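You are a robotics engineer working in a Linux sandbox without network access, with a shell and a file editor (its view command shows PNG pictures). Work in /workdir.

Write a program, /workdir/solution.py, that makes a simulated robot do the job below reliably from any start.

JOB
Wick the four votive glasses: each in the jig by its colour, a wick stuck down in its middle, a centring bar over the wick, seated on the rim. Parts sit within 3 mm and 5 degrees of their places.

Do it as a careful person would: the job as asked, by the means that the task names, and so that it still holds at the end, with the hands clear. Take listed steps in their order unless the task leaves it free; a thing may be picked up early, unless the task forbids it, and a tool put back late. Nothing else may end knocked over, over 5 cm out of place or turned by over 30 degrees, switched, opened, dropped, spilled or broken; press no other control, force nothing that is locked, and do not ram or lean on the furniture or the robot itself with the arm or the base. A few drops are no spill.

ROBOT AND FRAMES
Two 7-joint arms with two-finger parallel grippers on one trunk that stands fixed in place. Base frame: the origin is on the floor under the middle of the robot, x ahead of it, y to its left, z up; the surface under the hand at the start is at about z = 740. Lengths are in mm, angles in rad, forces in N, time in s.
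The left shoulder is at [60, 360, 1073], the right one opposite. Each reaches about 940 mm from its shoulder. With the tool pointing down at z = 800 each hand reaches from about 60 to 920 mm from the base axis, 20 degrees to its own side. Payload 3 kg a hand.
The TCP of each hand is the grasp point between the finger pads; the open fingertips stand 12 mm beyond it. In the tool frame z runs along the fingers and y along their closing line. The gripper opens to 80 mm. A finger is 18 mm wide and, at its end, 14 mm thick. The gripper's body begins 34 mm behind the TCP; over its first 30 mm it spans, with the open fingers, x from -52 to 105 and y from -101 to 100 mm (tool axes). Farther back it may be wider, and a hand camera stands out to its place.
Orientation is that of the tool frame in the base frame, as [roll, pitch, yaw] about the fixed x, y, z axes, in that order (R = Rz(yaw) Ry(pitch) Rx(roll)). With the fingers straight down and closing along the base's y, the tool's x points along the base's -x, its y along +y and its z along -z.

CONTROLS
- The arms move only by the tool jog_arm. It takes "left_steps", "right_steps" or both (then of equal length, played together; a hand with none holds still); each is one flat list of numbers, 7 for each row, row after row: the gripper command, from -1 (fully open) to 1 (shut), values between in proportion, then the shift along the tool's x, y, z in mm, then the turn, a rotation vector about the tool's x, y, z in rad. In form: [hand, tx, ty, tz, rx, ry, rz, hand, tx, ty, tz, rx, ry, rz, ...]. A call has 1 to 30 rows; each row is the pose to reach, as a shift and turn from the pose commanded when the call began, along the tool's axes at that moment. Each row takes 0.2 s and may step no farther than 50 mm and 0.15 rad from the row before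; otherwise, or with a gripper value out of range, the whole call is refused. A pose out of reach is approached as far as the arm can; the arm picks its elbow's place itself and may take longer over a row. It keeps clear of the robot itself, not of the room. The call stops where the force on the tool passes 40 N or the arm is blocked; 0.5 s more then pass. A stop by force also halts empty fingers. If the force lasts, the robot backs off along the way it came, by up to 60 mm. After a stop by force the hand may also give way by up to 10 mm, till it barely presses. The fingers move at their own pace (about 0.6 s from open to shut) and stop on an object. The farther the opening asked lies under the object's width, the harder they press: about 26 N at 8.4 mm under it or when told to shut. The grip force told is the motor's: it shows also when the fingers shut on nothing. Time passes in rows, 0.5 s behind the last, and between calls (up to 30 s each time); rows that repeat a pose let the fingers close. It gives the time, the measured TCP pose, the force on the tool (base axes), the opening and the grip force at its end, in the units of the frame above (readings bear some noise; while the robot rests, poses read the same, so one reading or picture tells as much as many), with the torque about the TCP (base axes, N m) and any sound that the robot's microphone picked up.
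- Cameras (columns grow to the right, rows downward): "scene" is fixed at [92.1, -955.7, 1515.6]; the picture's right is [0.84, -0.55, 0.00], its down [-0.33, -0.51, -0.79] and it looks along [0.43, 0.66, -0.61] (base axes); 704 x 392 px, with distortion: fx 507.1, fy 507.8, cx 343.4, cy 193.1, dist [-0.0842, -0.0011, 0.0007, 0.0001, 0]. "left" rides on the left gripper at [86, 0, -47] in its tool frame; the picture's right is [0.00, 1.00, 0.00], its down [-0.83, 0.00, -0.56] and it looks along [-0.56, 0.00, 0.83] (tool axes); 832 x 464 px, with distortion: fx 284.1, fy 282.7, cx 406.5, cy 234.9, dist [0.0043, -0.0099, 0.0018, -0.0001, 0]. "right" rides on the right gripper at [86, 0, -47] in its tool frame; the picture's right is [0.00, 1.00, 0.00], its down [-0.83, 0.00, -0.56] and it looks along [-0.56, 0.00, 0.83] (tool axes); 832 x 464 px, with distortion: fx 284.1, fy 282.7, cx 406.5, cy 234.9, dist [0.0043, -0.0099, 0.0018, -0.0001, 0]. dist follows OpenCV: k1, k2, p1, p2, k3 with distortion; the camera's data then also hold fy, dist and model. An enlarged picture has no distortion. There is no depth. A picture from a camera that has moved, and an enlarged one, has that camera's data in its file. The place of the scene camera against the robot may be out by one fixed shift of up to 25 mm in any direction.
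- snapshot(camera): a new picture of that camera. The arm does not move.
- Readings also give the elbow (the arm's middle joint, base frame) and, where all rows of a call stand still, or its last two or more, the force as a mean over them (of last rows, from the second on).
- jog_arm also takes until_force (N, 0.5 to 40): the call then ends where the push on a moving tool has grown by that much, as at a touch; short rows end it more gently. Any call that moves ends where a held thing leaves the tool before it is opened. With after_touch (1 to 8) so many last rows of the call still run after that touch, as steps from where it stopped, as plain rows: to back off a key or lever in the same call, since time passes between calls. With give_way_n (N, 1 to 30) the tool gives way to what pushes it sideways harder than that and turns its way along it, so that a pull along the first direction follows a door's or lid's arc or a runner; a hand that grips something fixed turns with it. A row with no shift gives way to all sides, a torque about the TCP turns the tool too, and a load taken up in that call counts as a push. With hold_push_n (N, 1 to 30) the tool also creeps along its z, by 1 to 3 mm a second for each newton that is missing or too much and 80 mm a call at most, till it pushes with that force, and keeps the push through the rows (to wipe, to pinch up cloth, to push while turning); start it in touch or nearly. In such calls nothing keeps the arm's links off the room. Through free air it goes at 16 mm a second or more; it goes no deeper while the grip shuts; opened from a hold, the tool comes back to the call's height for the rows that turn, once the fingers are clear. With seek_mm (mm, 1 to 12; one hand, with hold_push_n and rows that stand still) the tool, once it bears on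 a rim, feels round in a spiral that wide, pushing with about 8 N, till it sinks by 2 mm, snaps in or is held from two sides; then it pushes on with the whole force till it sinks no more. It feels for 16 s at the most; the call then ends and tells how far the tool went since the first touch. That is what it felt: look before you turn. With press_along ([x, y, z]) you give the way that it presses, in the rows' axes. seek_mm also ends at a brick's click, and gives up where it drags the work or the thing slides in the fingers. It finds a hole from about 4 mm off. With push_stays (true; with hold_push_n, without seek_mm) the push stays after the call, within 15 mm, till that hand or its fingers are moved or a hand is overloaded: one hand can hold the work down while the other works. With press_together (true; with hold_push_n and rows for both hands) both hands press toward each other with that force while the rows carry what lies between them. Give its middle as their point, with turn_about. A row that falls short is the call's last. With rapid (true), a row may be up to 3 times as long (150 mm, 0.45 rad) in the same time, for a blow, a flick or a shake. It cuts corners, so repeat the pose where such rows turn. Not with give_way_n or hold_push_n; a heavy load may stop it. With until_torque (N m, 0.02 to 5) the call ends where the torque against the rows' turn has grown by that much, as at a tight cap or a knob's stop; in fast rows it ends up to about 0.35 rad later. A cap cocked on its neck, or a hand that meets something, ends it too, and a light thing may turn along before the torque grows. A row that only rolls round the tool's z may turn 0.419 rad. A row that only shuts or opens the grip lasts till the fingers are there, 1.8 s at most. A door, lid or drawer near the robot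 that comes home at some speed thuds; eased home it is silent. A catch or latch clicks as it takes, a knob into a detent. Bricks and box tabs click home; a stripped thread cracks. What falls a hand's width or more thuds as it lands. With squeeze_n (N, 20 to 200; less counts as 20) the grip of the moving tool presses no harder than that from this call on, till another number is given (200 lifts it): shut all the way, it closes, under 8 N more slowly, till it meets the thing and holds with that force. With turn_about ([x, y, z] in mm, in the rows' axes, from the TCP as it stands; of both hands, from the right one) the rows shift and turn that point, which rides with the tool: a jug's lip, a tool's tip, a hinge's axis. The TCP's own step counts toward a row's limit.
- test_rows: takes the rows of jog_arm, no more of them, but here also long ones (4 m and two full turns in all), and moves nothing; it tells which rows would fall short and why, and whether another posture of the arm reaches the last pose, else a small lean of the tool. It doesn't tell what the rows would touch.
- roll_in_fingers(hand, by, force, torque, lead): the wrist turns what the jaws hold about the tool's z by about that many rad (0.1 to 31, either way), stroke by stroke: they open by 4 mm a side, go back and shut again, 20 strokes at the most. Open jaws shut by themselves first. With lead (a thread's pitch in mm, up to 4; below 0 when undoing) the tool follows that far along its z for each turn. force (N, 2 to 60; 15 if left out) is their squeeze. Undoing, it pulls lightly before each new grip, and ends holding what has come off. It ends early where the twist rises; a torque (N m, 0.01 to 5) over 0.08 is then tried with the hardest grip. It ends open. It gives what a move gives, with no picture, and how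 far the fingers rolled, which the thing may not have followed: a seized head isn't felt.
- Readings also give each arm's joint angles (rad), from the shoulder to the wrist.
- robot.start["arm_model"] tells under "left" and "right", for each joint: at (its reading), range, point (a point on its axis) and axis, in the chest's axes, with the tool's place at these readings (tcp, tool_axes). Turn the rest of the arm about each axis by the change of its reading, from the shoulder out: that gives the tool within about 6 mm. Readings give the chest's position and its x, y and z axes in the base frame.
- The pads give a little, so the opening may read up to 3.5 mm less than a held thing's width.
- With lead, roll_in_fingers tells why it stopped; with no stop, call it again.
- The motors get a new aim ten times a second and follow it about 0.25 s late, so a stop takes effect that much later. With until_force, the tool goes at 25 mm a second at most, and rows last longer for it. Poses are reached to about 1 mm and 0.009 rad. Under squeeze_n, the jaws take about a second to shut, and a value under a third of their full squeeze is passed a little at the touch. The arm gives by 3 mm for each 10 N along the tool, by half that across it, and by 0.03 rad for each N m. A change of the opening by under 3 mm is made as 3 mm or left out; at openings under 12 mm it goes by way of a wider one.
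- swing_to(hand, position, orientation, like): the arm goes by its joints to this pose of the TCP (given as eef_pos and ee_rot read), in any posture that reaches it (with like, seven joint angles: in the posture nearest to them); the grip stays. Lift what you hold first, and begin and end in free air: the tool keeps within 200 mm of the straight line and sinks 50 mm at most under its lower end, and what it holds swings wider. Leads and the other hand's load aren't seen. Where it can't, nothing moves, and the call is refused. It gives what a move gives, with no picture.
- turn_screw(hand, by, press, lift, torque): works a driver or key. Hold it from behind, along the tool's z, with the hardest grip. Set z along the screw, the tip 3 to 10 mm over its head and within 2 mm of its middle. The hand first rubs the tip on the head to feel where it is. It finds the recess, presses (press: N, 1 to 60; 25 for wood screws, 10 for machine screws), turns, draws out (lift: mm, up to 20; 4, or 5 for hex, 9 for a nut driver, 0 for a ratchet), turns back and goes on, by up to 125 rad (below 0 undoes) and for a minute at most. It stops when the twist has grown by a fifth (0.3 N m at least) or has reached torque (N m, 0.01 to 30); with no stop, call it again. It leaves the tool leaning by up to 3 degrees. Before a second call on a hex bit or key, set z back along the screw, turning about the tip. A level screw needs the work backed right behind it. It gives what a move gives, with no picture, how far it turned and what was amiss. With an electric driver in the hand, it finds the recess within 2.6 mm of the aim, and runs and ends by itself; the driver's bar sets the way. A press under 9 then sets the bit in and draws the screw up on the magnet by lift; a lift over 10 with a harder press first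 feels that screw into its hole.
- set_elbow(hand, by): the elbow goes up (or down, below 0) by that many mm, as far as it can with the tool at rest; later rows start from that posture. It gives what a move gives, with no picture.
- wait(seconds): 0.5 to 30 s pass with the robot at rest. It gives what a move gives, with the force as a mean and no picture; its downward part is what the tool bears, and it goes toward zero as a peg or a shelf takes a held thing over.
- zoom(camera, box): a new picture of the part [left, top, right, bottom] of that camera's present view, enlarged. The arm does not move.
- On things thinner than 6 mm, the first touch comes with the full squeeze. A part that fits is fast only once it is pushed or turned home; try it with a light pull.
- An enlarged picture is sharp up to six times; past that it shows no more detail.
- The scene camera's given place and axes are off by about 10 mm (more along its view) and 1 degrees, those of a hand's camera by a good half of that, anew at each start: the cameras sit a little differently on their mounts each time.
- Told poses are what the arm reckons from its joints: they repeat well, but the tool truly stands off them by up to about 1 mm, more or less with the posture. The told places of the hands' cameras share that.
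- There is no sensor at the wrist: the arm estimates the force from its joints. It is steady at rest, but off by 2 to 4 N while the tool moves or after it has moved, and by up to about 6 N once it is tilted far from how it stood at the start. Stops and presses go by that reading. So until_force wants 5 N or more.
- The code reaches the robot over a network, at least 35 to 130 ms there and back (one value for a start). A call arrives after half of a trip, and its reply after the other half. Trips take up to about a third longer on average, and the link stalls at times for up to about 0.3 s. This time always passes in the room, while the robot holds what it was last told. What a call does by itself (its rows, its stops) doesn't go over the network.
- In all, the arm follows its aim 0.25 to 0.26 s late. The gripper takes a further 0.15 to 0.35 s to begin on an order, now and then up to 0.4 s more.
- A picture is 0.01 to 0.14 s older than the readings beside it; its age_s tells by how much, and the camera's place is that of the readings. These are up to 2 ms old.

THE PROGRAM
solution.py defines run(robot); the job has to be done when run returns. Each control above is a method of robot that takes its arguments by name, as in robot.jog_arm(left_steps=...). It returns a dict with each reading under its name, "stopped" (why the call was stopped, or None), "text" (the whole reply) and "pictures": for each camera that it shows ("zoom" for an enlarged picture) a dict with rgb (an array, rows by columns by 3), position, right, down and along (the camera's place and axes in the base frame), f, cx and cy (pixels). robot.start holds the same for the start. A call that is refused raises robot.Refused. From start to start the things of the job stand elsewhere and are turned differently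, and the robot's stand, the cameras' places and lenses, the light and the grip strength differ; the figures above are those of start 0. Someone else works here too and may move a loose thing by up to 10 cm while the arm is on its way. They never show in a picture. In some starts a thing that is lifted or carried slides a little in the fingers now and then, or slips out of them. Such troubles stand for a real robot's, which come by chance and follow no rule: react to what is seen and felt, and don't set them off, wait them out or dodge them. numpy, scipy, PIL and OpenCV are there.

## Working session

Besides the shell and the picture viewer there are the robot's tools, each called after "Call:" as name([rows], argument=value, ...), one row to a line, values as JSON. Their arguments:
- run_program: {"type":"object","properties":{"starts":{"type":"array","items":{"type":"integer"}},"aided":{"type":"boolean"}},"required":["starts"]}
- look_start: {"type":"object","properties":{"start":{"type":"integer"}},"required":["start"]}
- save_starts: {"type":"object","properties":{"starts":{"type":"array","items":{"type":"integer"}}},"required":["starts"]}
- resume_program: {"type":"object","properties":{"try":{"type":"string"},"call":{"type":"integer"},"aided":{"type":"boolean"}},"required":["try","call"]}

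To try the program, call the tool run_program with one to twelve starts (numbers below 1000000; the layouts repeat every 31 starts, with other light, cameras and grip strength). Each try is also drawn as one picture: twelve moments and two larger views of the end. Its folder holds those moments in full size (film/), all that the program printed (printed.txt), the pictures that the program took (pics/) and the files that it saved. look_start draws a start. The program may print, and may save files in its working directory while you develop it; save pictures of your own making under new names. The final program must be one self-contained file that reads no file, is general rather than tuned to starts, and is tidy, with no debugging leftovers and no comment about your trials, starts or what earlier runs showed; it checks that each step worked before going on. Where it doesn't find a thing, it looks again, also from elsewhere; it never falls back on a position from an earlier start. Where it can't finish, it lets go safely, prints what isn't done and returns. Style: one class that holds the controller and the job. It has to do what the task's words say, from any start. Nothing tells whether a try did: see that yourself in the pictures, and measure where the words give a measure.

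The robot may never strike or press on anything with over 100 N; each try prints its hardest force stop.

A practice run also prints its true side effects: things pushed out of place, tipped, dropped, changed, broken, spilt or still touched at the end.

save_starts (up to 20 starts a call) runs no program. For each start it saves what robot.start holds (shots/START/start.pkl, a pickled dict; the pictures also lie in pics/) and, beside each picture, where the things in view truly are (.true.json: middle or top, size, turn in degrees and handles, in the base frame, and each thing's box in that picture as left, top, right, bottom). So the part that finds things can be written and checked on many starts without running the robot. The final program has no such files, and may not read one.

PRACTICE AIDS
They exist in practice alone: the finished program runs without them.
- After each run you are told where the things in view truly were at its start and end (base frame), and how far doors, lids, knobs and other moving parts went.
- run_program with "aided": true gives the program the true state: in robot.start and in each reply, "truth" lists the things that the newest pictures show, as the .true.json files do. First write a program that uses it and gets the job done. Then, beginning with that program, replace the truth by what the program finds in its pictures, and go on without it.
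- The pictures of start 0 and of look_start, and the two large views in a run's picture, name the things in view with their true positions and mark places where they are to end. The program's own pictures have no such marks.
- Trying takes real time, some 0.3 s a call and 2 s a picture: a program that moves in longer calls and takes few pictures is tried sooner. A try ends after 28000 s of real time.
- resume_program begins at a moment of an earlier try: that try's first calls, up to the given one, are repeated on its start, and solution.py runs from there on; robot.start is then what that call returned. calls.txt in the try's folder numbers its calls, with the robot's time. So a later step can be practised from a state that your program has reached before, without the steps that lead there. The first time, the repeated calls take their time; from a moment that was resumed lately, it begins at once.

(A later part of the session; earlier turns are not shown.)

```bash
cd /workdir && cat src/p3.py; sed -n 1,330p src/p4.py
```

```text
# ---------------------------------------------------------------- reach and clearance

def arm_measures(model, chest):
    points, axes = np.array(model["point"]), np.array(model["axis"])
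    forearm, hand = points[4] - points[3], model["tcp"] - points[5]
    return Record(shoulder=points[1] + chest, upper=np.linalg.norm(points[3] - points[1]),
                  fore=np.linalg.norm(forearm), bend=np.arccos(abs(unit(forearm) @ axes[4])),
                  crank=np.linalg.norm(np.cross(hand, axes[6])), hand=abs(hand @ axes[6]),
                  roll_sign=-np.sign(axes[6] @ model["tool_axes"][2]), roll_range=model["range"][6])


def posture(arm, poses):
    """Wrist, elbow and spare reach of an arm with its elbow up, and whether the poses suit it."""
    def dot(a, b):
        return (a * b).sum(-1, keepdims=True)
    axes = tool_axes(poses)
    ahead, fingers = -axes[..., 0], axes[..., 2]
    flange = poses[:, :3] - arm.hand * fingers
    forearm = unit(flange - arm.shoulder)
    for _ in range(6):
        out = unit(forearm - fingers * dot(forearm, fingers))
        wrist = flange - arm.crank * out
        span = wrist - arm.shoulder
        length, way = np.sqrt(dot(span, span)), unit(span)
        above = unit(UP - way * way[:, 2:])
        angle = np.arccos(np.clip((arm.fore ** 2 + length ** 2 - arm.upper ** 2)
                                  / (2 * arm.fore * length), -1, 1))
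        forearm = np.cos(angle + arm.bend) * way - np.sin(angle + arm.bend) * above
    plain = poses[:, 3] - bearing(span)
    swivel = wrap(np.arctan2(dot(np.cross(ahead, out), fingers), dot(ahead, out))[:, 0] - plain)
    roll = arm.roll_sign * (plain + swivel)
    spare = arm.upper + arm.fore - length[:, 0]
    possible = ((spare > 2) & (length[:, 0] > 230)
                & (dot(forearm, fingers)[:, 0] < 0.97) & (np.abs(swivel) < 1.4)
                & (roll > arm.roll_range[0] + 0.2) & (roll < arm.roll_range[1] - 0.2))
    return Record(wrist=wrist, hinge=np.cross(fingers, out), spare=spare, roll=roll,
                  elbow=wrist - arm.fore * (np.cos(angle) * way - np.sin(angle) * above),
                  possible=possible)


def within_reach(arm, poses, spare):
    """The poses, drawn toward the shoulder where they leave less reach than `spare`."""
    poses = np.array(poses, float)
    for _ in range(3):
        lack = np.maximum(spare - posture(arm, poses).spare, 0)
        poses[:, :2] -= lack[:, None] * unit(poses[:, :2] - arm.shoulder[:2])
    return poses


def balls(xs, ys, zs, radius):
    return grid(xs, ys, zs, [radius]).reshape(-1, 4).astype(float)


def hand_balls(opening):
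    """Rows of [x, y, z, radius] in the tool frame that wrap the fingers, hand and camera."""
    sides = np.array([-1, 1])
    return np.vstack([
        balls((-4.5, 4.5), sides * (opening / 2 + 4.5), (-2, 7), 5.5),
        balls((-4.5, 4.5), sides * (opening / 2 + 9.5), (-2, 7), 5.5),
        balls((-4, 4), sides * (opening / 2 + 14), (-13,), 7),
        balls((-4, 4), sides * (opening / 2 + 17), (-26,), 9),
        balls((-10, 10), np.linspace(-90, 90, 11), (-49, -72, -96), 16),
        balls((-40,), (-8, 8), (-60, -75), 17),
        [(91, 0, -69, 26), (65, 0, -83, 12), (42, 0, -93, 12)],
        balls((0,), (-72, 72), (-135,), 28),
        balls((0,), (0,), (-140, -195, -250), 52)])


def thing_balls(kind):
    """The same for a thing, in its own frame; a glass is given room to slide down."""
    if kind == "glass":
        rings = np.vstack([circle(0, 0, z, GLASS_RADIUS - 5, 14)[:, :3] for z in (-5, 26, 57)])
        return np.c_[rings, np.full(len(rings), 6.0)]
    if kind == "wick":
        return np.vstack([balls((-6, 6), (-6, 6), (3,), 4),
                          balls((0,), (0,), np.arange(15, WICK_HEIGHT, 15), 3)])
    return balls(np.linspace(-30, 30, 7), (-3, 3), (6, 10), 7)


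def gaps_to_block(points, block):
    """Distances to a block that stands on the table: an oblong grown by a radius, with a top."""
    local = (points - block.p) @ turn(UP, block.yaw)
    beyond = np.abs(local[..., :2]) - block.half
    aside = (np.linalg.norm(np.maximum(beyond, 0), axis=-1) + np.minimum(beyond.max(-1), 0)
             - block.radius)
    over = points[..., 2] - block.top
    gaps = np.where((aside > 0) & (over > 0), np.hypot(aside, over), np.maximum(aside, over))
    if block.lean:
        before = (local[..., 2] * np.sin(block.lean)
                  - (local[..., 0] + block.half[0]) * np.cos(block.lean))
        gaps = np.maximum(gaps, before - block.radius)
    return gaps


def make_block(p, yaw, half, radius, height, lean=0.0):
    return Record(p=p, yaw=yaw, half=np.array(half), radius=radius, top=p[2] + height, lean=lean)


def board_under(feet):
    """The block of the board on which the wicks stand in a row."""
    if len(feet) < 2:
        return None
    middle = np.mean(feet, 0)
    row = np.linalg.svd(feet - middle)[2][0]
    return make_block(np.r_[middle[:2], TABLE_Z], bearing(row), BOARD_HALF, 0, BOARD_HEIGHT)


def blocks_of(thing):
    if thing.kind == "glass":
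        half, slant = thing.R[:, 2] * GLASS_HEIGHT / 2, np.hypot(*thing.R[:2, 2])
        return [make_block(thing.p + half, bearing(half), (slant * GLASS_HEIGHT / 2, 0),
                           GLASS_RADIUS, half[2] + slant * GLASS_RADIUS)]
    if thing.kind == "wick":
        return [make_block(thing.p, 0, (0, 0), 4, WICK_HEIGHT)]
    return [make_block(thing.p, heading(thing.R), BAR_HALF, 0, BAR_HEIGHT)]


def lean_to_stand(axis):
    """The hand's lean at which an axis, given in the tool frame, points up."""
    return np.arctan2(-axis[..., 0], -axis[..., 2])


def way_to_set(kind, axis):
    """The lean for setting down a thing with that axis, the tilt left, and if it will lie."""
    lean = lean_to_stand(axis)
    lying = np.abs(lean - np.clip(lean, *LEAN_RANGES[kind])) > SAFE_TILT
    lean = lean - lying * np.sign(lean) * np.pi / 2
    within = np.clip(lean, *LEAN_RANGES[kind])
    return Record(lean=within, tilt=np.abs(lean - within), lying=lying)


def grasps(thing):
    """Ways to take a thing, in groups of one width: poses, opening and a cost for each pose."""
    leans, half_turns = np.radians(np.arange(-45, 46, 2.5)), np.pi * np.arange(-2, 3)
    along = heading(thing.R) + half_turns

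    def group(width, opening, yaws, point, cost=0.0, tilts=(0,)):
        poses = grid([0], [0], [0], yaws, leans, np.radians(tilts)).reshape(-1, 6)
        axes = tool_axes(poses)
        poses[:, :3] = point - PAD_AT[2] * axes[..., 2]
        tips = np.abs(axes[:, 2]) @ (7, opening / 2 + 13, 12)
        lift = np.maximum(TABLE_Z + 2.5 + tips - poses[:, 2], 0)
        poses[:, :3] += lift[:, None] * unit(UP - axes[..., 1] * axes[:, 2:, 1])
        return Record(width=width, opening=opening, poses=poses, cost=cost)

    def righting(tilt, lying, skews=(0,)):
        """Grasps by which a tipped thing is stood up, or laid where that can be done next."""
        axis, cost = thing.R[:, 2], 6 * (tilt + lying + max(skews))
        if thing.kind == "bar":
            found = group(2 * BAR_HALF[0], FULL_OPENING, along + np.pi / 2,
                          thing.p + axis * (BAR_HEIGHT + BAR_BOSS) / 2, cost)
        else:
            yaws = np.add.outer(skews, bearing(axis) + half_turns).ravel()
            found = group(2 * GLASS_RADIUS, 72, ALL_YAWS if axis[2] < -0.9 else yaws,
                          thing.p + axis * (17 if axis[2] < -0.5 else GLASS_HEIGHT - 17), cost,
                          (-24, -12, 0, 12, 24) if abs(axis[2]) < 0.3 else (0,))
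        way = way_to_set(thing.kind, axis @ tool_axes(found.poses))
        found.poses = found.poses[(way.lying == lying) & (way.tilt <= tilt)]
        return found

    turning = []
    if not upright(thing):
        turning = [righting(tilt, False) for tilt in (0, 0.2, 0.33, SAFE_TILT)]
    if thing.kind == "glass" and turning:
        return turning + [righting(0.1, True), righting(0.1, True, (-0.35, 0.35))]
    if thing.kind == "glass":
        return [group(2 * GLASS_RADIUS, 72, ALL_YAWS, thing.p + (GLASS_HEIGHT - 17) * UP)]
    if thing.kind == "wick":
        return [group(2 * WICK_RADIUS, 24, ALL_YAWS, thing.p + (WICK_HEIGHT - 18) * UP)]
    point = thing.p + (thing.R[:, 2] + UP) * BAR_HEIGHT / 2 - 1.2 * UP
    across = [group(2 * BAR_HALF[1], opening, along, point + shift * thing.R[:, 0],
                    cost + abs(shift) / 25 + 15 * bool(turning), np.arange(-12, 13, 4))
              for shift in (0, -14, 14) for opening, cost in ((34, 0.0), (28, 0.3))]
    if turning:
        return turning + [righting(0.4, True)] + across
    endwise = [group(2 * BAR_HALF[0], FULL_OPENING, along + np.pi / 2,
                     point - 2 * UP + shift * thing.R[:, 1], 1.5 + abs(shift) / 50)
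               for shift in (0, -7, 7)]
    askew = [group(2 * BAR_HALF[1], opening, np.r_[along - skew, along + skew],
                   point + shift * thing.R[:, 0], 3 + skew)
             for shift in (0, -22, 22) for skew, opening in ((0.45, 48), (0.85, 70))]
    return across + endwise + askew


def suits_laying(width, pose):
    """Whether a bar held so can be seated without the fingertips meeting the rim."""
    return width <= 2 * BAR_HALF[1] and abs(pose[4]) < 0.2


# ---------------------------------------------------------------- the job

class Setback(Exception):
    """A step did not work out; `near` is where a thing has to be looked for because of it."""

    def __init__(self, reason, near=None):
        super().__init__(reason)
        self.near = near


class VotiveJob:
    """Drives both arms and wicks the four glasses."""

    def __init__(self, robot):
        self.robot = robot
        self.reading = start = robot.start
        self.arms = {}
        for hand in HANDS:
            arm = self.arms[hand] = arm_measures(start["arm_model"][hand], start["chest position"])
            arm.R, arm.p = self.measured(hand)
            arm.opening, arm.rows, arm.held, arm.jig = self.width(hand), [], None, None
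            picture = self.ask("snapshot", camera=hand)["pictures"][hand]
            arm.camera = Record(offset=arm.p - tool_frame_of(picture)[1], mount=np.zeros(6))
        self.jig = self.leaflet = self.board = None
        self.loose, self.pockets = [], []

    def ask(self, control, **arguments):
        """Call a control that is safe to repeat, again if the call is broken off."""
        for _ in range(4):
            try:
                return getattr(self.robot, control)(**arguments)
            except self.robot.Refused:
                continue
        raise Setback(f"the robot does not answer to {control}")

    # ------------------------------------------------------------ moving
    # The add_ methods queue rows of [pose, opening] for a hand, and `go` runs them.

    def measured(self, hand):
        return (Rotation.from_euler("xyz", self.reading[f"{hand}_ee_rot"]).as_matrix(),
                np.array(self.reading[f"{hand}_eef_pos"], float))

    def width(self, hand):
        return self.reading[f"{hand}_gripper_width"]

    def joints(self, hand):
        return np.array(self.reading[f"{hand}_joint angles"])

    def pose(self, hand):
        """Where the hand's queue ends, with the yaw counted as the wrist is wound."""
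        arm = self.arms[hand]
        if arm.rows:
            return arm.rows[-1][:6].copy()
        wound = bearing(arm.p - arm.shoulder) + arm.roll_sign * self.joints(hand)[6]
        yaw, lean, tilt = tool_angles(arm.R)
        return np.r_[arm.p, wound + wrap(yaw - wound), lean, tilt]

    def add_move(self, hand, corners, step=20.0):
        """Go along straight lines through the corners, by up to `step` mm a row."""
        arm, path = self.arms[hand], np.vstack([self.pose(hand), corners])
        legs = np.diff(path, axis=0)
        marks = np.r_[0, np.cumsum(np.maximum(np.linalg.norm(legs[:, :3], axis=1) / step,
                                              np.linalg.norm(legs[:, 3:], axis=1) / 0.13))]
        for at in np.linspace(0, marks[-1], int(np.ceil(marks[-1] - 0.01)) + 1)[1:]:
            arm.rows.append(np.r_[[np.interp(at, marks, column) for column in path.T], arm.opening])

    def add_rest(self, hand, count=1):
        self.arms[hand].rows += [np.r_[self.pose(hand), self.arms[hand].opening]] * count

    def add_grip(self, hand, opening):
        self.arms[hand].opening = opening
        self.add_rest(hand)

    def go(self, hand, slack=8.0, **options):
        """Run the queued rows; with jog_arm's options for touch, tells if they ended early."""
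        arm = self.arms[hand]
        if not arm.rows:
            self.add_rest(hand)
        rows, arm.rows = np.array(arm.rows), []
        for batch in np.array_split(rows, -(-len(rows) // ROWS_PER_CALL)):
            self.jog(hand, batch, options)
            self.check_hold(hand)
            stopped, short = self.reading["stopped"], np.linalg.norm(arm.p - batch[-1, :3])
            if options and (stopped or short > 3):
                return True
            if stopped or short > slack:
                raise Setback(f"the {hand} arm did not get there ({stopped or 'it fell short'})")
        return False

    def jog(self, hand, rows, options):
        arm = self.arms[hand]
        steps = np.c_[np.clip(1 - 2 * rows[:, 6] / FULL_OPENING, -1, 1),
                      (rows[:, :3] - arm.p) @ arm.R,
                      Rotation.from_matrix(arm.R.T @ tool_axes(rows)).as_rotvec()]
        arguments = {f"{hand}_steps": steps.round(5).ravel().tolist(), **options}
        try:
            self.reading = self.robot.jog_arm(**arguments)
        except self.robot.Refused:
            self.reading = self.ask("wait", seconds=0.5)
        self.track(hand, rows[-1, :6])

    def track(self, hand, asked):
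        """Rows count from the commanded pose, which the readings tell only with some scatter."""
        arm, (R, p) = self.arms[hand], self.measured(hand)
        shift = p - asked[:3]
        twist = Rotation.from_matrix(R @ tool_axes(asked).T).as_rotvec()
        arm.p = p if self.reading["stopped"] or np.linalg.norm(shift) > 3 else asked[:3] + shift / 2
        arm.R = R if np.linalg.norm(twist) > 0.025 else (
            Rotation.from_rotvec(twist / 5).as_matrix() @ tool_axes(asked))

    def lower(self, hand, depth, force=7.0, step=3.0):
        """Go on straight down, at most by `depth`; tells whether something was touched."""
        self.add_move(hand, raised(self.pose(hand), -depth), step)
        return self.go(hand, until_force=force)

    def press(self, hand, force, rows, **options):
        """Push straight down for so many rows; gives the push that is felt at the end."""
        self.add_rest(hand, rows)
        self.go(hand, hold_push_n=force, press_along=(-self.arms[hand].R[2]).tolist(), **options)
        return self.reading[f"{hand}_contact_force"][2]

    def await_fingers(self, hand):
        opening = self.arms[hand].opening
        for _ in range(3):
            if (self.reading[f"{hand}_gripper_force"] > 10 if opening == 0
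                    else abs(self.width(hand) - opening) < 3.5):
                return
            self.add_rest(hand)
            self.go(hand)

    def set_opening(self, hand, opening):
        self.add_grip(hand, opening)
        self.go(hand)
        self.await_fingers(hand)

    def blocks(self, without=()):
        found = [block for t in self.loose + self.placed() if not any(t is w for w in without)
                 for block in blocks_of(t)]
        if self.board:
            found.append(self.board)
        if self.jig:
            found.append(make_block(self.jig.p, heading(self.jig.R), JIG_HALF, 0, JIG_HEIGHT))
            found.append(make_block(self.jig.p, heading(self.jig.R), (14, JIG_HALF[1] + 24), 0, 8))
        if self.leaflet:
            R, p = self.leaflet.R, self.leaflet.p
            found.append(make_block(p + R[:, 0] * LEAFLET_DEPTH / 2, heading(R),
                                    (LEAFLET_DEPTH / 2, LEAFLET_HALF), 4,
                                    LEAFLET_LENGTH * np.cos(LEAFLET_LEAN) + 6, LEAFLET_LEAN))
        return found

    def clearance(self, hand, poses, opening, without=(), held=None):
        """For each pose, the least gap of hand, forearm and held thing to all else."""
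        stance, shape = posture(self.arms[hand], poses), hand_balls(opening)
        fingertips = shape[:, 2] > -5
        if held:
            extra = thing_balls(held.kind)
            shape = np.vstack([shape, np.c_[extra[:, :3] @ held.R.T + held.p, extra[:, 3]]])
        limb = [stance.wrist + k * stance.hinge for k in (-45, 45)]
        limb += [stance.wrist + k * (stance.elbow - stance.wrist) for k in (0.2, 0.4, 0.6)]
        centres = np.concatenate([shape[:, :3] @ np.swapaxes(tool_axes(poses), 1, 2)
                                  + poses[:, None, :3], np.stack(limb, 1)], 1)
        radii = np.r_[shape[:, 3], np.full(len(limb), 66.0)]
        gaps = centres[..., 2] - TABLE_Z
        gaps[:, np.flatnonzero(fingertips)] += 20
        for block in self.blocks(without):
            low = centres[..., 2] - radii < block.top + 25
            gaps[low] = np.minimum(gaps[low], gaps_to_block(centres[low], block))
        return (gaps - radii).min(1)

    def handiest(self, hand, poses, opening, without=(), limit=np.inf):
        """The least awkward of the poses that are in reach and clear, with its cost, or None."""
        arm, stance = self.arms[hand], posture(self.arms[hand], poses)
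        twist = np.abs(stance.roll - 0.4 * np.mean(arm.roll_range))
        stretch = np.interp(stance.spare, (2, 6, 18), (1.2, 0.5, 0))
        cost = np.abs(poses[:, 4:]) @ (3, 6) + 0.25 * twist + stretch
        waiting, best, count = np.argsort(cost), None, 8
        while len(waiting := waiting[stance.possible[waiting] & (cost[waiting] < limit)]):
            tried, waiting, count = waiting[:count], waiting[count:], 3 * count
            gaps = self.clearance(hand, poses[tried], opening, without)
            total = cost[tried] + np.where(gaps < 1.5, np.inf, 0.1 * np.maximum(10 - gaps, 0))
            if total.min() < limit:
                limit = total.min()
                best = Record(pose=poses[tried[total.argmin()]], cost=limit)
        return best

    def route(self, hand, goal, opening, bulge):
        """A path that bulges to one side, and rises as far as the things on the way call for."""
        arm, start = self.arms[hand], self.pose(hand)
        leg = goal - start
        count = 3 + int(max(np.linalg.norm(leg[:2]) / 10, np.linalg.norm(leg[3:]) / 0.08))
        path, needed = np.linspace(start, goal, count), np.zeros(count)
        path[:, :2] += bulge * np.outer(np.sin(np.linspace(0, np.pi, count)), (-leg[1], leg[0]))
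        if not arm.held and np.linalg.norm(leg[:2]) > 30:
            path[:, 2] = np.maximum(path[:, 2], TABLE_Z + WICK_HEIGHT + 40)
        path, low = within_reach(arm, path, 2), np.arange(count)
        for _ in range(60):
            gaps = self.clearance(hand, path[low], max(opening, self.width(hand)), held=arm.held)
            low, gaps = low[gaps < 15], gaps[gaps < 15]
            if not len(low):
                break
            path[low, 2] += np.maximum(16 - gaps, 4)
            needed[low] = path[low, 2]
        away = np.linalg.norm(path[:, None, :2] - path[:, :2], axis=2)
        path[:, 2] = np.maximum(path[:, 2], (needed - 0.4 * np.maximum(away - 20, 0)).max(1))
        return path

    def hazard(self, hand, path):
        """How ill a path suits a load, which is best carried low, near and over free table."""
        stance = posture(self.arms[hand], path)
        room = np.min([gaps_to_block(path[:, :3] * (1, 1, 0), b) for b in self.blocks()], 0)
        risk = (path[:, 2] - TABLE_Z + 150 * ramp(room, 55, 25) + 60 * ramp(stance.spare, 120, 0)
                + 1000 * ~stance.possible)
        return np.linalg.norm(np.diff(path[:, :2], axis=0), axis=1) @ risk[1:]

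    def travel(self, hand, goal, opening=None, rest=1):
        """Go to a pose clear of the things in between; a load goes round them where it can."""
        arm, start, goal = self.arms[hand], self.pose(hand), np.array(goal, float)
        opening = arm.opening if opening is None else opening
        if np.abs(goal - start) @ (1, 1, 1, 50, 50, 50) + abs(opening - arm.opening) < 3:
            return
        if arm.held:
            path = min((self.route(hand, goal, opening, bulge) for bulge in BULGES),
                       key=lambda way: self.hazard(hand, way))
        else:
            path = self.route(hand, goal, opening, 0)
        if path[0, 2] > start[2] + 3:
            self.add_move(hand, path[0], 25.0)
            self.add_rest(hand)
        arm.opening = opening
        self.add_move(hand, path, 40.0 if arm.held else 46.0)
        self.add_move(hand, goal, 32.0)
        self.add_rest(hand, rest)
        self.go(hand)
        self.await_fingers(hand)

    def unwind(self, hand):
        """Swing an arm whose joints have wound toward their ends back to its first posture."""
        arm, start = self.arms[hand], self.robot.start
        if np.abs(self.joints(hand)[[0, 2, 4]]).max() > 1.45:
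            self.add_move(hand, raised(self.pose(hand), max(TABLE_Z + 300 - arm.p[2], 5)), 40.0)
            self.go(hand, slack=np.inf)
            self.reading = self.ask("swing_to", hand=hand, position=list(HOME[hand][:3]),
                                    orientation=start[f"{hand}_ee_rot"],
                                    like=start[f"{hand}_joint angles"])
            arm.R, arm.p = self.measured(hand)

    def make_way_for(self, hand):
        other = HANDS[1 - HANDS.index(hand)]
        if np.linalg.norm(self.arms[other].p - HOME[other][:3]) > 10:
            self.travel(other, HOME[other])
        self.unwind(hand)

    # ------------------------------------------------------------ looking

    def look(self, hand, around=None, margin=40.0):
        """A view from a hand's camera: all of it, or enlarged round some points."""
        camera = self.arms[hand].camera
        if around is None:
            picture = self.ask("snapshot", camera=hand)["pictures"][hand]
            camera.wide = make_view(picture, camera, self.width(hand))
            return camera.wide
        R, p = self.measured(hand)
        wide, around = Record(**{**vars(camera.wide), "R": R, "p": p}), np.atleast_2d(around)
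        pixels = project(wide, around)
        pad = np.array([[margin * scale_at(wide, point)] for point in around])
        size = np.array(wide.image.shape[1::-1])
        low = np.clip((pixels - pad).min(0), 0, size - 80)
        high = np.clip((pixels + pad).max(0), low + 80, size)
        reply = self.ask("zoom", camera=hand, box=[int(k) for k in (*low, *high)])
        return make_view(reply["pictures"]["zoom"], camera, self.width(hand))

    def look_from(self, hand, pose):
        self.make_way_for(hand)
        poses = within_reach(self.arms[hand], raised(np.array(pose), np.arange(0, 200, 10)), 12)
        free = self.clearance(hand, poses, FULL_OPENING) > 15
        self.travel(hand, poses[free.argmax()], FULL_OPENING, rest=5)
        return self.look(hand)

    def find_fixtures(self):
        """Find the jig and the leaflet, and calibrate both cameras on the jig."""
        for shift in ((0, 0), (100, 100), (100, -200), (-60, 150)):
            views = [self.look_from(hand, np.add(LOOKOUTS[hand][0], (*shift, 0, 0, 0, 0)))
                     for hand in HANDS]
            for view in views:
                view.camera.table = table_colour(view)
            self.jig = find_jig(views)
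            if self.jig:
                break
        else:
            raise Setback("the jig was not found")
        self.leaflet = find_leaflet(views, self.jig)
        close = self.calibrate_camera("right", views[1])
        self.jig = self.arms["right"].jig
        self.pockets = [Record(y=y, colour=colour, stage=0, parts={}, checks=([], [], []))
                        for y, colour in zip(POCKET_YS, dot_colours(close, self.jig))]
        self.calibrate_camera("left", views[0])
        self.leaflet = find_leaflet(views, self.jig)

    def calibrate_camera(self, hand, overview):
        """Find how a camera sits, from a far view of the jig and three with the hand turned."""
        arm = self.arms[hand]
        span = (self.jig.p - arm.shoulder)[:2]
        for height, swing in ((170, 1.15), (210, 0.9), (250, 1.3)):
            arm.camera.mount, views = np.zeros(6), [overview]
            for back, rise, yaw in ((20, 0, -swing), (50, -30, 0), (20, 0, swing)):
                at = arm.shoulder[:2] + unit(span) * min(np.linalg.norm(span) - back, 770)
                pose = (*at, TABLE_Z + height + rise, bearing(span) + yaw, 0, 0)
                views.append(self.look_from(hand, pose))
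            sightings = [(view, rough) for view in views
                         if (rough := sight_jig(view, self.jig.R, self.jig.p)).support > 0.42]
            if len(sightings) >= 3:
                arm.jig = calibrate(sightings)
                if arm.jig.support > 0.42 and np.abs(arm.camera.mount[3:]).max() < 0.06:
                    return views
        raise Setback(f"the {hand} camera could not be calibrated on the jig")

    def placed(self):
        return [thing for pocket in self.pockets for thing in pocket.parts.values()]

    def lacking(self):
        """The kinds of which not all four are known."""
        kinds = [thing.kind for thing in self.loose + self.placed()]
        return [kind for kind in FINDERS if kinds.count(kind) < len(POCKET_YS)]

    def lacking_colours(self):
        return [c for c in TINTS if c not in [t.colour for t in self.loose + self.placed()]]

    def take_stock(self, views):
```

```bash
cd /workdir && sed -n 331,840p src/p4.py
```

```text
        """Add the likeliest of the things in some views to the loose ones, till none is lacking."""
        for kind in self.lacking():
            for thing in things_in(views, kind):
                known = [t for t in self.loose + self.placed() if t.kind == kind]
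                wanted = 1 if thing.colour else len(POCKET_YS)
                if ([t.colour for t in known].count(thing.colour) < wanted
                        and not any(coincide(t, thing) for t in known)
                        and not self.on_fixture(thing.p)):
                    self.loose.append(thing)
                    if self.board:
                        on_board = gaps_to_block(thing.p, self.board) <= 0
                        thing.p[2] = TABLE_Z + BOARD_HEIGHT * on_board

    def survey(self):
        """Look over the table, and again from elsewhere, till all the things are found."""
        for shift in ((0, 0, 0), (-90, 110, -60), (50, -130, -60)):
            if self.lacking():
                hands = HANDS if "glass" in self.lacking() or any(shift) else ["right"]
                views = [self.look_from(hand, np.add(pose, (*shift, 0, 0, 0)))
                         for hand in hands for pose in LOOKOUTS[hand]]
                self.take_stock(views)
                for colour in self.lacking_colours():
                    for point in colour_patches(views, colour)[:1]:
                        self.search(point)

    def search(self, near):
        """Look for what is lacking round a point."""
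        hand = min(HANDS, key=lambda h: np.linalg.norm(self.arms[h].shoulder - near))
        shoulder = self.arms[hand].shoulder[:2]
        span = near[:2] - shoulder
        at = shoulder + unit(span) * np.clip(np.linalg.norm(span) - 20, 330, 740)
        views = [self.look_from(hand, (*at, TABLE_Z + 200, bearing(span) + swing, 0, 0))
                 for swing in (-1.2, 0, 1.2)]
        for glass in filter(None, [find_stray_glass(views, c) for c in self.lacking_colours()]):
            self.loose.append(glass)
            if glass.R[2, 2] < 0.15 or support(views, rim_outline, glass.R, glass.p) < 0.78:
                self.find_mouth(hand, glass)
        self.take_stock(views)
        for kind in {"wick", "bar"}.intersection(self.lacking()):
            self.search_jig(kind)

    def search_jig(self, kind):
        """Look for a wick or a bar that has come down on the jig, or where it belongs."""
        seats, views = np.array([self.seat_of(pocket, self.jig) for pocket in self.pockets]), []
        for y in (110, 0, -110):
            self.look_from("right", (*(seats.mean(0) + (-60, y, 270)), 0, 0, 0))
            views.append(self.look("right", seats + WICK_HEIGHT * UP, 75))
        shape, stage, level, play, spans, steps = {
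            "wick": (upper_wick_outline, 1, GLASS_FLOOR, GLASS_BORE, (54, 44), (1, 1)),
            "bar": (bar_outline, 2, GLASS_HEIGHT - BAR_BOSS, 7, (54, 44, 1.57), (3, 3, 0.1)),
        }[kind]
        for pocket, seat in zip(self.pockets, seats):
            if kind in pocket.parts or kind not in self.lacking():
                continue
            thing = Record(kind=kind, colour=None)
            fits = [fit(views, shape, sliding(seat + z * UP), spans, steps)
                    for z in (level, JIG_HEIGHT - POCKET_FLOOR)]
            if not adopt(thing, fits, 0.6) or any(coincide(thing, t) for t in self.loose):
                continue
            if pocket.stage == stage and apart(thing, pocket.parts["glass"]) < play:
                pocket.parts[kind] = thing
            else:
                self.loose.append(thing)

    def find_mouth(self, hand, glass):
        """Look at the nearer end of a glass that has fallen, to tell its mouth from its foot."""
        middle = glass.p + glass.R[:, 2] * GLASS_HEIGHT / 2
        span = middle - self.arms[hand].shoulder
        facing, away = sorted([glass.R, glass.R * (-1, 1, -1)], key=lambda R: R[:, 2] @ span)
        yaw = bearing(span) + wrap(bearing(facing[:, 2]) - bearing(span), np.pi)
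        self.look_from(hand, (*(middle + 70 * facing[:, 2] + 45 * UP), yaw, 0, 0))
        rim = fit([self.look(hand, middle, 60)], rim_outline, tumbling(middle, facing),
                  (6, 6, 5, 0.1, 0.1), (1, 1, 1, 1, 1))
        glass.R = facing if rim.support > 0.62 else away
        glass.p = middle - glass.R[:, 2] * GLASS_HEIGHT / 2

    def on_fixture(self, point):
        jig = np.abs((point - self.jig.p) @ self.jig.R)
        card = (point - self.leaflet.p) @ self.leaflet.R
        return all(jig[:2] - 8 < JIG_HALF) or (card[0] > 0 and abs(card[1]) < LEAFLET_HALF)

    def sight(self, view, thing):
        """Measure a loose thing anew near where it was seen last; tells whether it is there."""
        def as_seen(shape, spans=(12, 12, 0.12), steps=(1.2, 1.2, 0.04), rises=(0,)):
            return [fit([view], shape, sliding(thing.p + rise * UP, thing.R), spans, steps)
                    for rise in rises]

        def rolled_over():
            middle = thing.p + thing.R[:, 2] * BAR_HEIGHT / 2
            return [fit([view], bar_outline, floating(middle - R[:, 2] * BAR_HEIGHT / 2, R),
                        (14, 14, 6, 0.12), (1.5, 1.5, 3, 0.04))
                    for R in thing.R @ turn((1, 0, 0), np.arange(4) * np.pi / 2)]

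        if thing.kind == "bar":
            fits = as_seen(bar_outline)
            return adopt(thing, fits, 0.74) or adopt(thing, fits + rolled_over(), 0.59)
        if thing.kind == "wick":
            return (adopt(thing, as_seen(wick_outline, (12, 12), (1, 1)), 0.5)
                    or adopt(thing, as_seen(upper_wick_outline, (6, 6), (1, 1)), 0.6))
        if upright(thing):
            return any(adopt(thing, as_seen(glass_outline, (12, 12), (1, 1), rises), 0.55)
                       for rises in ((0,), (-2, -1, 1, 2)))
        return adopt(thing, as_seen(glass_outline), 0.35)

    def sight_held(self, view, held):
        """Measure how a thing sits in the fingers, where it can slide and swing."""
        def frame(x):
            swing = turn((0, 1, 0), x[..., 2])
            p = PAD_AT + swing @ (held.p - PAD_AT) + x[..., [0, 3, 1]]
            return view.R @ swing @ held.R, view.p + p @ view.R.T
        shape, steps, guesses = {
            "glass": (glass_outline, (1.5, 1.5, 0.04, 2),
                      [(0.7, 0.7, 0.01, 0.7), (12, 26, 0.01, 0.9), (12, 26, 0.3, 0.9)]),
            "wick": (pinched_wick_outline, (1, 2, 0.012, 1),
                     [(0.1, 0.1, 0.4, 2), (0.1, 24, 0.4, 2)]),
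            "bar": (bar_outline, (1.2, 1.2, 0.04, 2),
                    [(12, 6, 0.25, 0.9), (30, 12, 0.6, 0.9)]),
        }[held.kind]

        # A freer fit is believed only if it is clearly the better one.
        fits = [fit([view], shape, frame, spans, steps) for spans in guesses]
        found = fits[np.argmax([f.support - 0.13 * k for k, f in enumerate(fits)])]
        if held.kind == "glass" and found is fits[0] and found.support > 0.3:
            return
        if found.support < 0.45:
            raise Setback(f"the {held.kind} has shifted too far in the fingers")
        held.R, held.p = view.R.T @ found.R, (found.p - view.p) @ view.R

    # ------------------------------------------------------------ taking and leaving

    def best_grasp(self, hand, thing, without=()):
        best = None
        for group in grasps(thing):
            limit = best.cost - group.cost if best else np.inf
            if limit > 0.25 and (found := self.handiest(hand, group.poses, group.opening,
                                                        [thing, *without], limit)):
                best = Record(pose=found.pose, cost=found.cost + group.cost,
                              width=group.width, opening=group.opening)
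        return best

    def pick(self, hand, thing):
        """Hover over a loose thing, measure it from close by and take it."""
        self.make_way_for(hand)
        hover = 38 if thing.kind == "bar" else 48
        for looks in range(4):
            grasp = self.best_grasp(hand, thing)
            if grasp is None:
                raise Setback(f"the {hand} hand cannot get at a {thing.kind}")
            above = raised(grasp.pose, hover)
            if looks and np.abs((above - self.pose(hand)) * (1, 1, 1, 30, 30, 30)).max() < 7:
                break
            self.travel(hand, above, grasp.opening)
            view = self.look(hand, [thing.p, grasp.pose[:3]], 30 if thing.kind == "wick" else 48)
            if not self.sight(view, thing):
                self.forget(thing)
                raise Setback(f"a {thing.kind} is no longer where it was seen", thing.p)
        self.add_move(hand, raised(above, -12))
        self.seize(hand, thing, grasp)

    def pick_again(self, hand, pocket, kind):
        """Take hold of a part where it sits in the jig."""
        thing = pocket.parts[kind]
        grasp = self.best_grasp(hand, thing, pocket.parts.values())
        if grasp is None:
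            raise Setback(f"the {hand} hand cannot get at the {kind} at the {pocket.colour} pocket")
        self.make_way_for(hand)
        self.travel(hand, raised(grasp.pose, 44), grasp.opening)
        self.seize(hand, thing, grasp)

    def seize(self, hand, thing, grasp):
        arm = self.arms[hand]
        self.forget(thing)
        self.add_move(hand, grasp.pose, 12.0)
        if thing.kind == "glass" and self.go(hand, until_force=10):
            raise Setback("the fingers came down on something", thing.p)
        self.set_opening(hand, 0)
        if not max(grasp.width - 4, 0.4) < self.width(hand) < grasp.width + 1.5:
            self.set_opening(hand, grasp.opening)
            raise Setback(f"the fingers did not close on the {thing.kind}", thing.p)

        # Shutting the fingers has centred and squared the thing between them.
        R, p = self.measured(hand)
        crosswise = turn(UP, np.pi / 2 if grasp.width == 2 * BAR_HALF[0] else 0.0)
        axis = UP if grasp.width == 2 * BAR_HALF[1] else thing.R[:, 2]
        standing = tool_axes((0, 0, 0, 0, lean_to_stand(axis @ arm.R), 0))
        arm.held = Record(kind=thing.kind, colour=thing.colour, width=grasp.width,
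                          R=standing.T @ crosswise, p=(thing.p - p) @ R * (1, 0, 1))

    def forget(self, thing):
        self.loose = [t for t in self.loose if t is not thing]
        for pocket in self.pockets:
            pocket.parts = {kind: t for kind, t in pocket.parts.items() if t is not thing}

    def check_hold(self, hand):
        arm = self.arms[hand]
        if arm.held and self.width(hand) < max(arm.held.width - 6, 0.4):
            kind, arm.held = arm.held.kind, None
            raise Setback(f"a {kind} slipped out of the fingers", arm.p)

    def poses_to_set(self, hand, spot, yaws):
        """The poses that set the held thing down on a spot, one for each yaw of the hand."""
        held = self.arms[hand].held
        way = way_to_set(held.kind, held.R[:, 2])
        poses = grid([0], [0], [0], yaws, [way.lean], [0]).reshape(-1, 6)
        half_foot = BAR_HALF[1] if held.kind == "bar" else GLASS_RADIUS
        propped = half_foot * (1 if way.lying else np.sin(way.tilt))
        poses[:, :3] = spot + propped * UP - tool_axes(poses) @ held.p
        return poses

    def release_opening(self, hand):
        return min(self.arms[hand].held.width + 12, FULL_OPENING)

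    def best_setting(self, hand, spot, without=(), square=False):
        """The best of those poses, or None; if `square`, the thing is set square to the jig."""
        yaws = ALL_YAWS
        if square:
            crosswise = np.pi / 2 * (self.arms[hand].held.width > 2 * BAR_HALF[1])
            yaws = wrap(heading(self.jig.R) + crosswise, np.pi) + np.pi * np.arange(-1, 2)
        best = self.handiest(hand, self.poses_to_set(hand, spot, yaws),
                             self.release_opening(hand), without)
        return best.pose if best else None

    def let_go(self, hand, rise):
        """Open the fingers and rise clear; gives the thing as it was left."""
        arm, (R, p) = self.arms[hand], self.measured(hand)
        opening, held, arm.held = self.release_opening(hand), arm.held, None
        self.set_opening(hand, opening)
        self.add_move(hand, raised(self.pose(hand), 8))
        self.add_move(hand, raised(self.pose(hand), rise - 8), 25.0)
        self.go(hand, slack=20.0)  # After a push the commanded pose lies under the measured one.
        return Record(kind=held.kind, colour=held.colour, R=turn(UP, heading(R @ held.R)),
                      p=p + R @ held.p)

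    def set_aside(self, hand):
        """Put the held thing on free table before the jig, where the right hand reaches it."""
        held = self.arms[hand].held
        lying = way_to_set(held.kind, held.R[:, 2]).lying
        spots = self.jig.p + grid(np.arange(-210, -100, 20.0), np.arange(-300, 241, 20.0),
                                  [0]).reshape(-1, 3)
        room = np.min([gaps_to_block(spots, block) for block in self.blocks()], 0)
        reach = np.max([np.linalg.norm((spots - self.arms[h].shoulder)[:, :2], axis=1)
                        for h in (hand, "right")], 0)
        cost = (np.linalg.norm(spots - self.arms[hand].p, axis=1) + 10 * np.maximum(80 - room, 0)
                + 5 * np.maximum(reach - 700, 0) + 5 * np.maximum(spots[:, 1] - 20, 0))
        square = lying or held.kind == "bar"
        for k in np.argsort(cost):
            pose = self.best_setting(hand, spots[k], square=square) if room[k] > 45 else None
            if pose is not None:
                break
        else:
            raise Setback(f"there is no free place for a {held.kind}")
        self.travel(hand, raised(pose, 25))
        self.lower(hand, 33)
        thing = self.let_go(hand, 48)
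        if lying:
            raise Setback(f"a {held.kind} could not be stood up at one go", thing.p)
        thing.p[2] = TABLE_Z
        self.loose.append(thing)

    # ------------------------------------------------------------ the steps

    def seat_of(self, pocket, jig):
        return jig.p + jig.R @ (POCKET_X, pocket.y, POCKET_FLOOR)

    def aim(self, hand, spot, above, step=10.0):
        """Queue the held thing upright to `above` mm over a spot; gives the pose that sets it."""
        pose = self.poses_to_set(hand, spot, [self.pose(hand)[3]])[0]
        self.add_move(hand, raised(pose, above), step)
        return pose

    def settle(self, pocket, good):
        """Note how a step checks out. It is repeated till it does, but twice at the most."""
        checks = pocket.checks[pocket.stage]
        checks.append(bool(good))
        if good or checks.count(False) > 2:
            pocket.stage += 1

    def none_in_reach(self, kind):
        """Doubt what was seen of a kind, so that it is looked for afresh."""
        doubted = [t for t in self.loose if t.kind == kind]
        self.loose = [t for t in self.loose if t.kind != kind]
        return Setback(f"no {kind} was found within reach", doubted[0].p if doubted else None)

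    def take_easiest(self, kind):
        options = [(self.best_grasp("right", t), t) for t in self.loose if t.kind == kind]
        options = [(grasp.cost + t.p[0] / 1000, t) for grasp, t in options if grasp]
        if not options:
            raise self.none_in_reach(kind)
        _, thing = min(options, key=lambda option: option[0])
        self.pick("right", thing)
        return thing

    def sight_rim(self, view, glass, shape=rim_outline):
        return adopt(glass, [fit([view], shape, sliding(glass.p), (4, 4), (0.7, 0.7))], 0.4)

    def seat_glass(self, pockets):
        options = []
        for pocket, glass, hand in itertools.product(pockets, self.loose, HANDS):
            if glass.colour != pocket.colour or (hand == "right" and glass.p[1] > 110):
                continue
            grasp = self.best_grasp(hand, glass)
            span = self.seat_of(pocket, self.jig) - self.arms[hand].shoulder
            direct = np.linalg.norm(span[:2]) < 780 and upright(glass)
            in_the_way = self.on_fixture(glass.p) or not upright(glass)
            if grasp:
                cost = grasp.cost + glass.p[0] / 300 - 0.6 * direct - 20 * in_the_way
                options.append((cost, pocket, glass, hand, direct))
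        if not options:
            raise self.none_in_reach("glass")
        _, pocket, glass, hand, direct = min(options, key=lambda option: option[0])
        arm = self.arms[hand]
        self.pick(hand, glass)
        seat = self.seat_of(pocket, arm.jig)
        pose = self.best_setting(hand, seat) if direct else None
        if pose is None:
            self.set_aside(hand)
            return
        depth = JIG_HEIGHT - POCKET_FLOOR
        self.travel(hand, raised(pose, depth + 27))
        view = self.look(hand)
        jig = fit([view], jig_outline, sliding(arm.jig.p, arm.jig.R), (3, 3), (1, 1))
        self.sight_held(view, arm.held)
        if jig.support > 0.3:
            seat = self.seat_of(pocket, jig)
        pose = self.aim(hand, seat, depth + 5)
        self.go(hand)
        self.lower(hand, depth + 12)
        for feeling in ({}, {"seek_mm": 3}, {"seek_mm": 5}):
            if self.measured(hand)[1][2] > pose[2] + 3.5:
                self.press(hand, 12, 8, **feeling)
        if self.measured(hand)[1][2] > pose[2] + 9:
            raise Setback(f"the {pocket.colour} glass did not go into its pocket")
        glass = self.let_go(hand, 55)
        glass.p = seat
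        if not (self.sight_rim(self.look(hand, seat + GLASS_HEIGHT * UP, 45), glass)
                and np.linalg.norm(glass.p - seat) < 2.5):
            raise Setback(f"the {pocket.colour} glass does not sit in its pocket", seat)
        pocket.parts["glass"] = glass
        self.settle(pocket, True)

    def stick_wick(self, pockets):
        """Press a wick's tab onto the middle of a glass's floor, or shift one that is off it."""
        hand, pocket = "right", pockets[-1]
        arm, glass = self.arms[hand], pocket.parts["glass"]
        floor, depth = GLASS_FLOOR * UP, GLASS_HEIGHT - GLASS_FLOOR
        if "wick" in pocket.parts:
            self.pick_again(hand, pocket, "wick")
            self.add_move(hand, raised(self.pose(hand), 8))
            self.aim(hand, glass.p + floor, 8)
        else:
            self.take_easiest("wick")
            pose = self.best_setting(hand, glass.p + floor, [glass])
            if pose is None:
                self.set_aside(hand)
                return
            self.travel(hand, raised(pose, depth + 20))
            view = self.look(hand, [glass.p + GLASS_HEIGHT * UP, arm.p - 35 * UP], 34)
            if not self.sight_rim(view, glass):
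                raise Setback(f"the {pocket.colour} glass is not in its pocket")
            self.sight_held(view, arm.held)
            pose = self.aim(hand, glass.p + floor, depth + 12)
            self.add_move(hand, raised(pose, 12), 12.0)
        self.go(hand)
        self.set_wick_down(hand, pocket)

    def set_wick_down(self, hand, pocket):
        glass = pocket.parts["glass"]
        unloaded = self.reading[f"{hand}_contact_force"][2]
        if not self.lower(hand, 24, 5.5):
            raise Setback("the wick did not come down on the floor of the glass")
        pressed = any(self.press(hand, WICK_PRESS, 7) - unloaded > WICK_PRESS - 4 for _ in range(3))
        wick = pocket.parts["wick"] = self.let_go(hand, 48)
        view = self.look(hand, [glass.p + GLASS_HEIGHT * UP, wick.p + WICK_HEIGHT * UP], 30)
        self.sight_rim(view, glass)
        end = fit([view], wick_end_outline, sliding(glass.p + GLASS_FLOOR * UP),
                  (14, 14), (0.5, 0.5))
        if end.support > 0.5:
            wick.p = end.p
        self.settle(pocket, pressed and end.support > 0.5 and apart(wick, glass) < 2.4)

    def bring_bars_near(self):
        """Bars that can only be reached with a slanting hand are laid nearer to the jig."""
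        for bar in [t for t in self.loose if t.kind == "bar"]:
            grasp = self.best_grasp("right", bar, self.loose)
            awkward = grasp and not suits_laying(grasp.width, grasp.pose)
            if awkward and self.best_grasp("right", bar):
                self.pick("right", bar)
                self.set_aside("right")

    def lay_bar(self, pockets):
        """Thread a bar over a wick and seat it on the rim, or right one that lies askew."""
        hand, pocket = "right", pockets[-1]
        arm, glass, wick = self.arms[hand], pocket.parts["glass"], pocket.parts["wick"]
        rest = (GLASS_HEIGHT - BAR_BOSS) * UP
        if "bar" in pocket.parts:
            self.pick_again(hand, pocket, "bar")
            self.add_move(hand, raised(self.pose(hand), 8))
            yaw = self.pose(hand)[3]
            yaw += wrap(heading(self.jig.R) - yaw, np.pi)
            pose = self.poses_to_set(hand, glass.p + rest, [yaw])[0]
            self.add_move(hand, raised(pose, 8), 5.0)
            self.go(hand)
        else:
            bar = self.take_easiest("bar")
            pose = self.best_setting(hand, glass.p + rest, [glass, wick], square=True)
            if pose is None or not (upright(bar) and suits_laying(arm.held.width, pose)):
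                self.set_aside(hand)
                return
            depth = GLASS_FLOOR + WICK_HEIGHT - rest[2]
            self.travel(hand, raised(pose, depth + 14))
            self.sight_held(self.look(hand, [glass.p + rest, arm.p], 38), arm.held)
            pose = self.aim(hand, glass.p + rest, depth + 8, 7.0)
            if self.lower(hand, depth, 7.0, 5.0) and arm.p[2] > pose[2] + 15:
                raise Setback("the wick did not pass through the bar")
        seated = any(self.press(hand, BAR_PRESS, 7) > BAR_PRESS / 2 for _ in range(3))
        if not seated or abs(self.measured(hand)[1][2] - pose[2]) > 8:
            raise Setback("the bar did not come down on the rim")
        bar = pocket.parts["bar"] = self.let_go(hand, 54)
        bar.p[2] = glass.p[2] + rest[2]
        self.check_bar(self.look(hand, [bar.p, wick.p + WICK_HEIGHT * UP], 42), pocket)

    def check_bar(self, view, pocket):
        glass, bar = pocket.parts["glass"], pocket.parts["bar"]
        self.sight_rim(view, glass, bridged_rim_outline)
        found = fit([view], bar_outline, sliding(bar.p, bar.R), (5, 5, 0.12), (1.2, 1.2, 0.04))
        self.settle(pocket, adopt(bar, [found], 0.56) and apart(bar, glass) < 2.2
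                    and abs(wrap(heading(bar.R) - heading(self.jig.R), np.pi)) < 0.06)

    def inspect(self):
        """Withdraw the hand and check all four from above."""
        seats = np.array([self.seat_of(pocket, self.jig) for pocket in self.pockets])
        self.travel("right", (*(seats.mean(0) + (-40, -40, 230)), 0, 0, 0))
        view = self.look("right", seats + GLASS_HEIGHT * UP, 45)
        for pocket in self.pockets:
            pocket.stage -= 1
            self.check_bar(view, pocket)

    # ------------------------------------------------------------ the whole

    def withdraw(self):
        """Lift both hands clear of the work, and put down what they hold."""
        for hand, arm in self.arms.items():
            arm.rows = []
            if arm.p[2] < TABLE_Z + 130:
                self.add_move(hand, raised(self.pose(hand), 40), 15.0)
                self.go(hand, slack=20.0)
            if arm.held:
                self.unwind(hand)
                self.set_aside(hand)

    def recover(self, setback):
        self.withdraw()
        if setback.near is not None:
            self.search(setback.near)
        self.survey()

    def advance(self):
        """Take the next step: all the glasses first, then the wicks, then the bars."""
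        stage = min(pocket.stage for pocket in self.pockets)
        waiting = [pocket for pocket in self.pockets if pocket.stage == stage]
        step = (self.seat_glass, self.stick_wick, self.lay_bar)[stage]
        if step == self.stick_wick and len(waiting) == len(self.pockets):
            self.bring_bars_near()
        step(waiting)
        if self.done():
            self.inspect()

    def done(self):
        return all(pocket.stage == len(STAGES) for pocket in self.pockets)

    def work(self):
        self.find_fixtures()
        self.survey()
        self.board = board_under([t.p for t in self.loose if t.kind == "wick"])
        setbacks, last = [], None
        for _ in range(40):
            try:
                if last:
                    self.recover(last)
                    last = None
                if self.done():
                    return
                self.advance()
            except Setback as setback:
                last = setback
                setbacks.append(str(setback))
                if setbacks.count(str(setback)) > 3 or len(setbacks) > 10:
                    raise
                print(f"Trying again: {setback}.")
        raise Setback("too many steps had to be repeated")

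    def run(self):
        try:
            self.work()
        except Setback as setback:
            print(f"Giving up: {setback}.")
            try:
                self.withdraw()
            except Setback as another:
                print(f"Could not withdraw: {another}.")
        undone = [f"{pocket.colour} {stage}" for pocket in self.pockets
                  for stage, checks in zip(STAGES, pocket.checks) if not any(checks[-1:])]
        if undone or not self.pockets:
            print(f"Not done: {', '.join(undone) or 'all of the job'}.")
        else:
            print("All four glasses are wicked.")


def run(robot):
    VotiveJob(robot).run()
```

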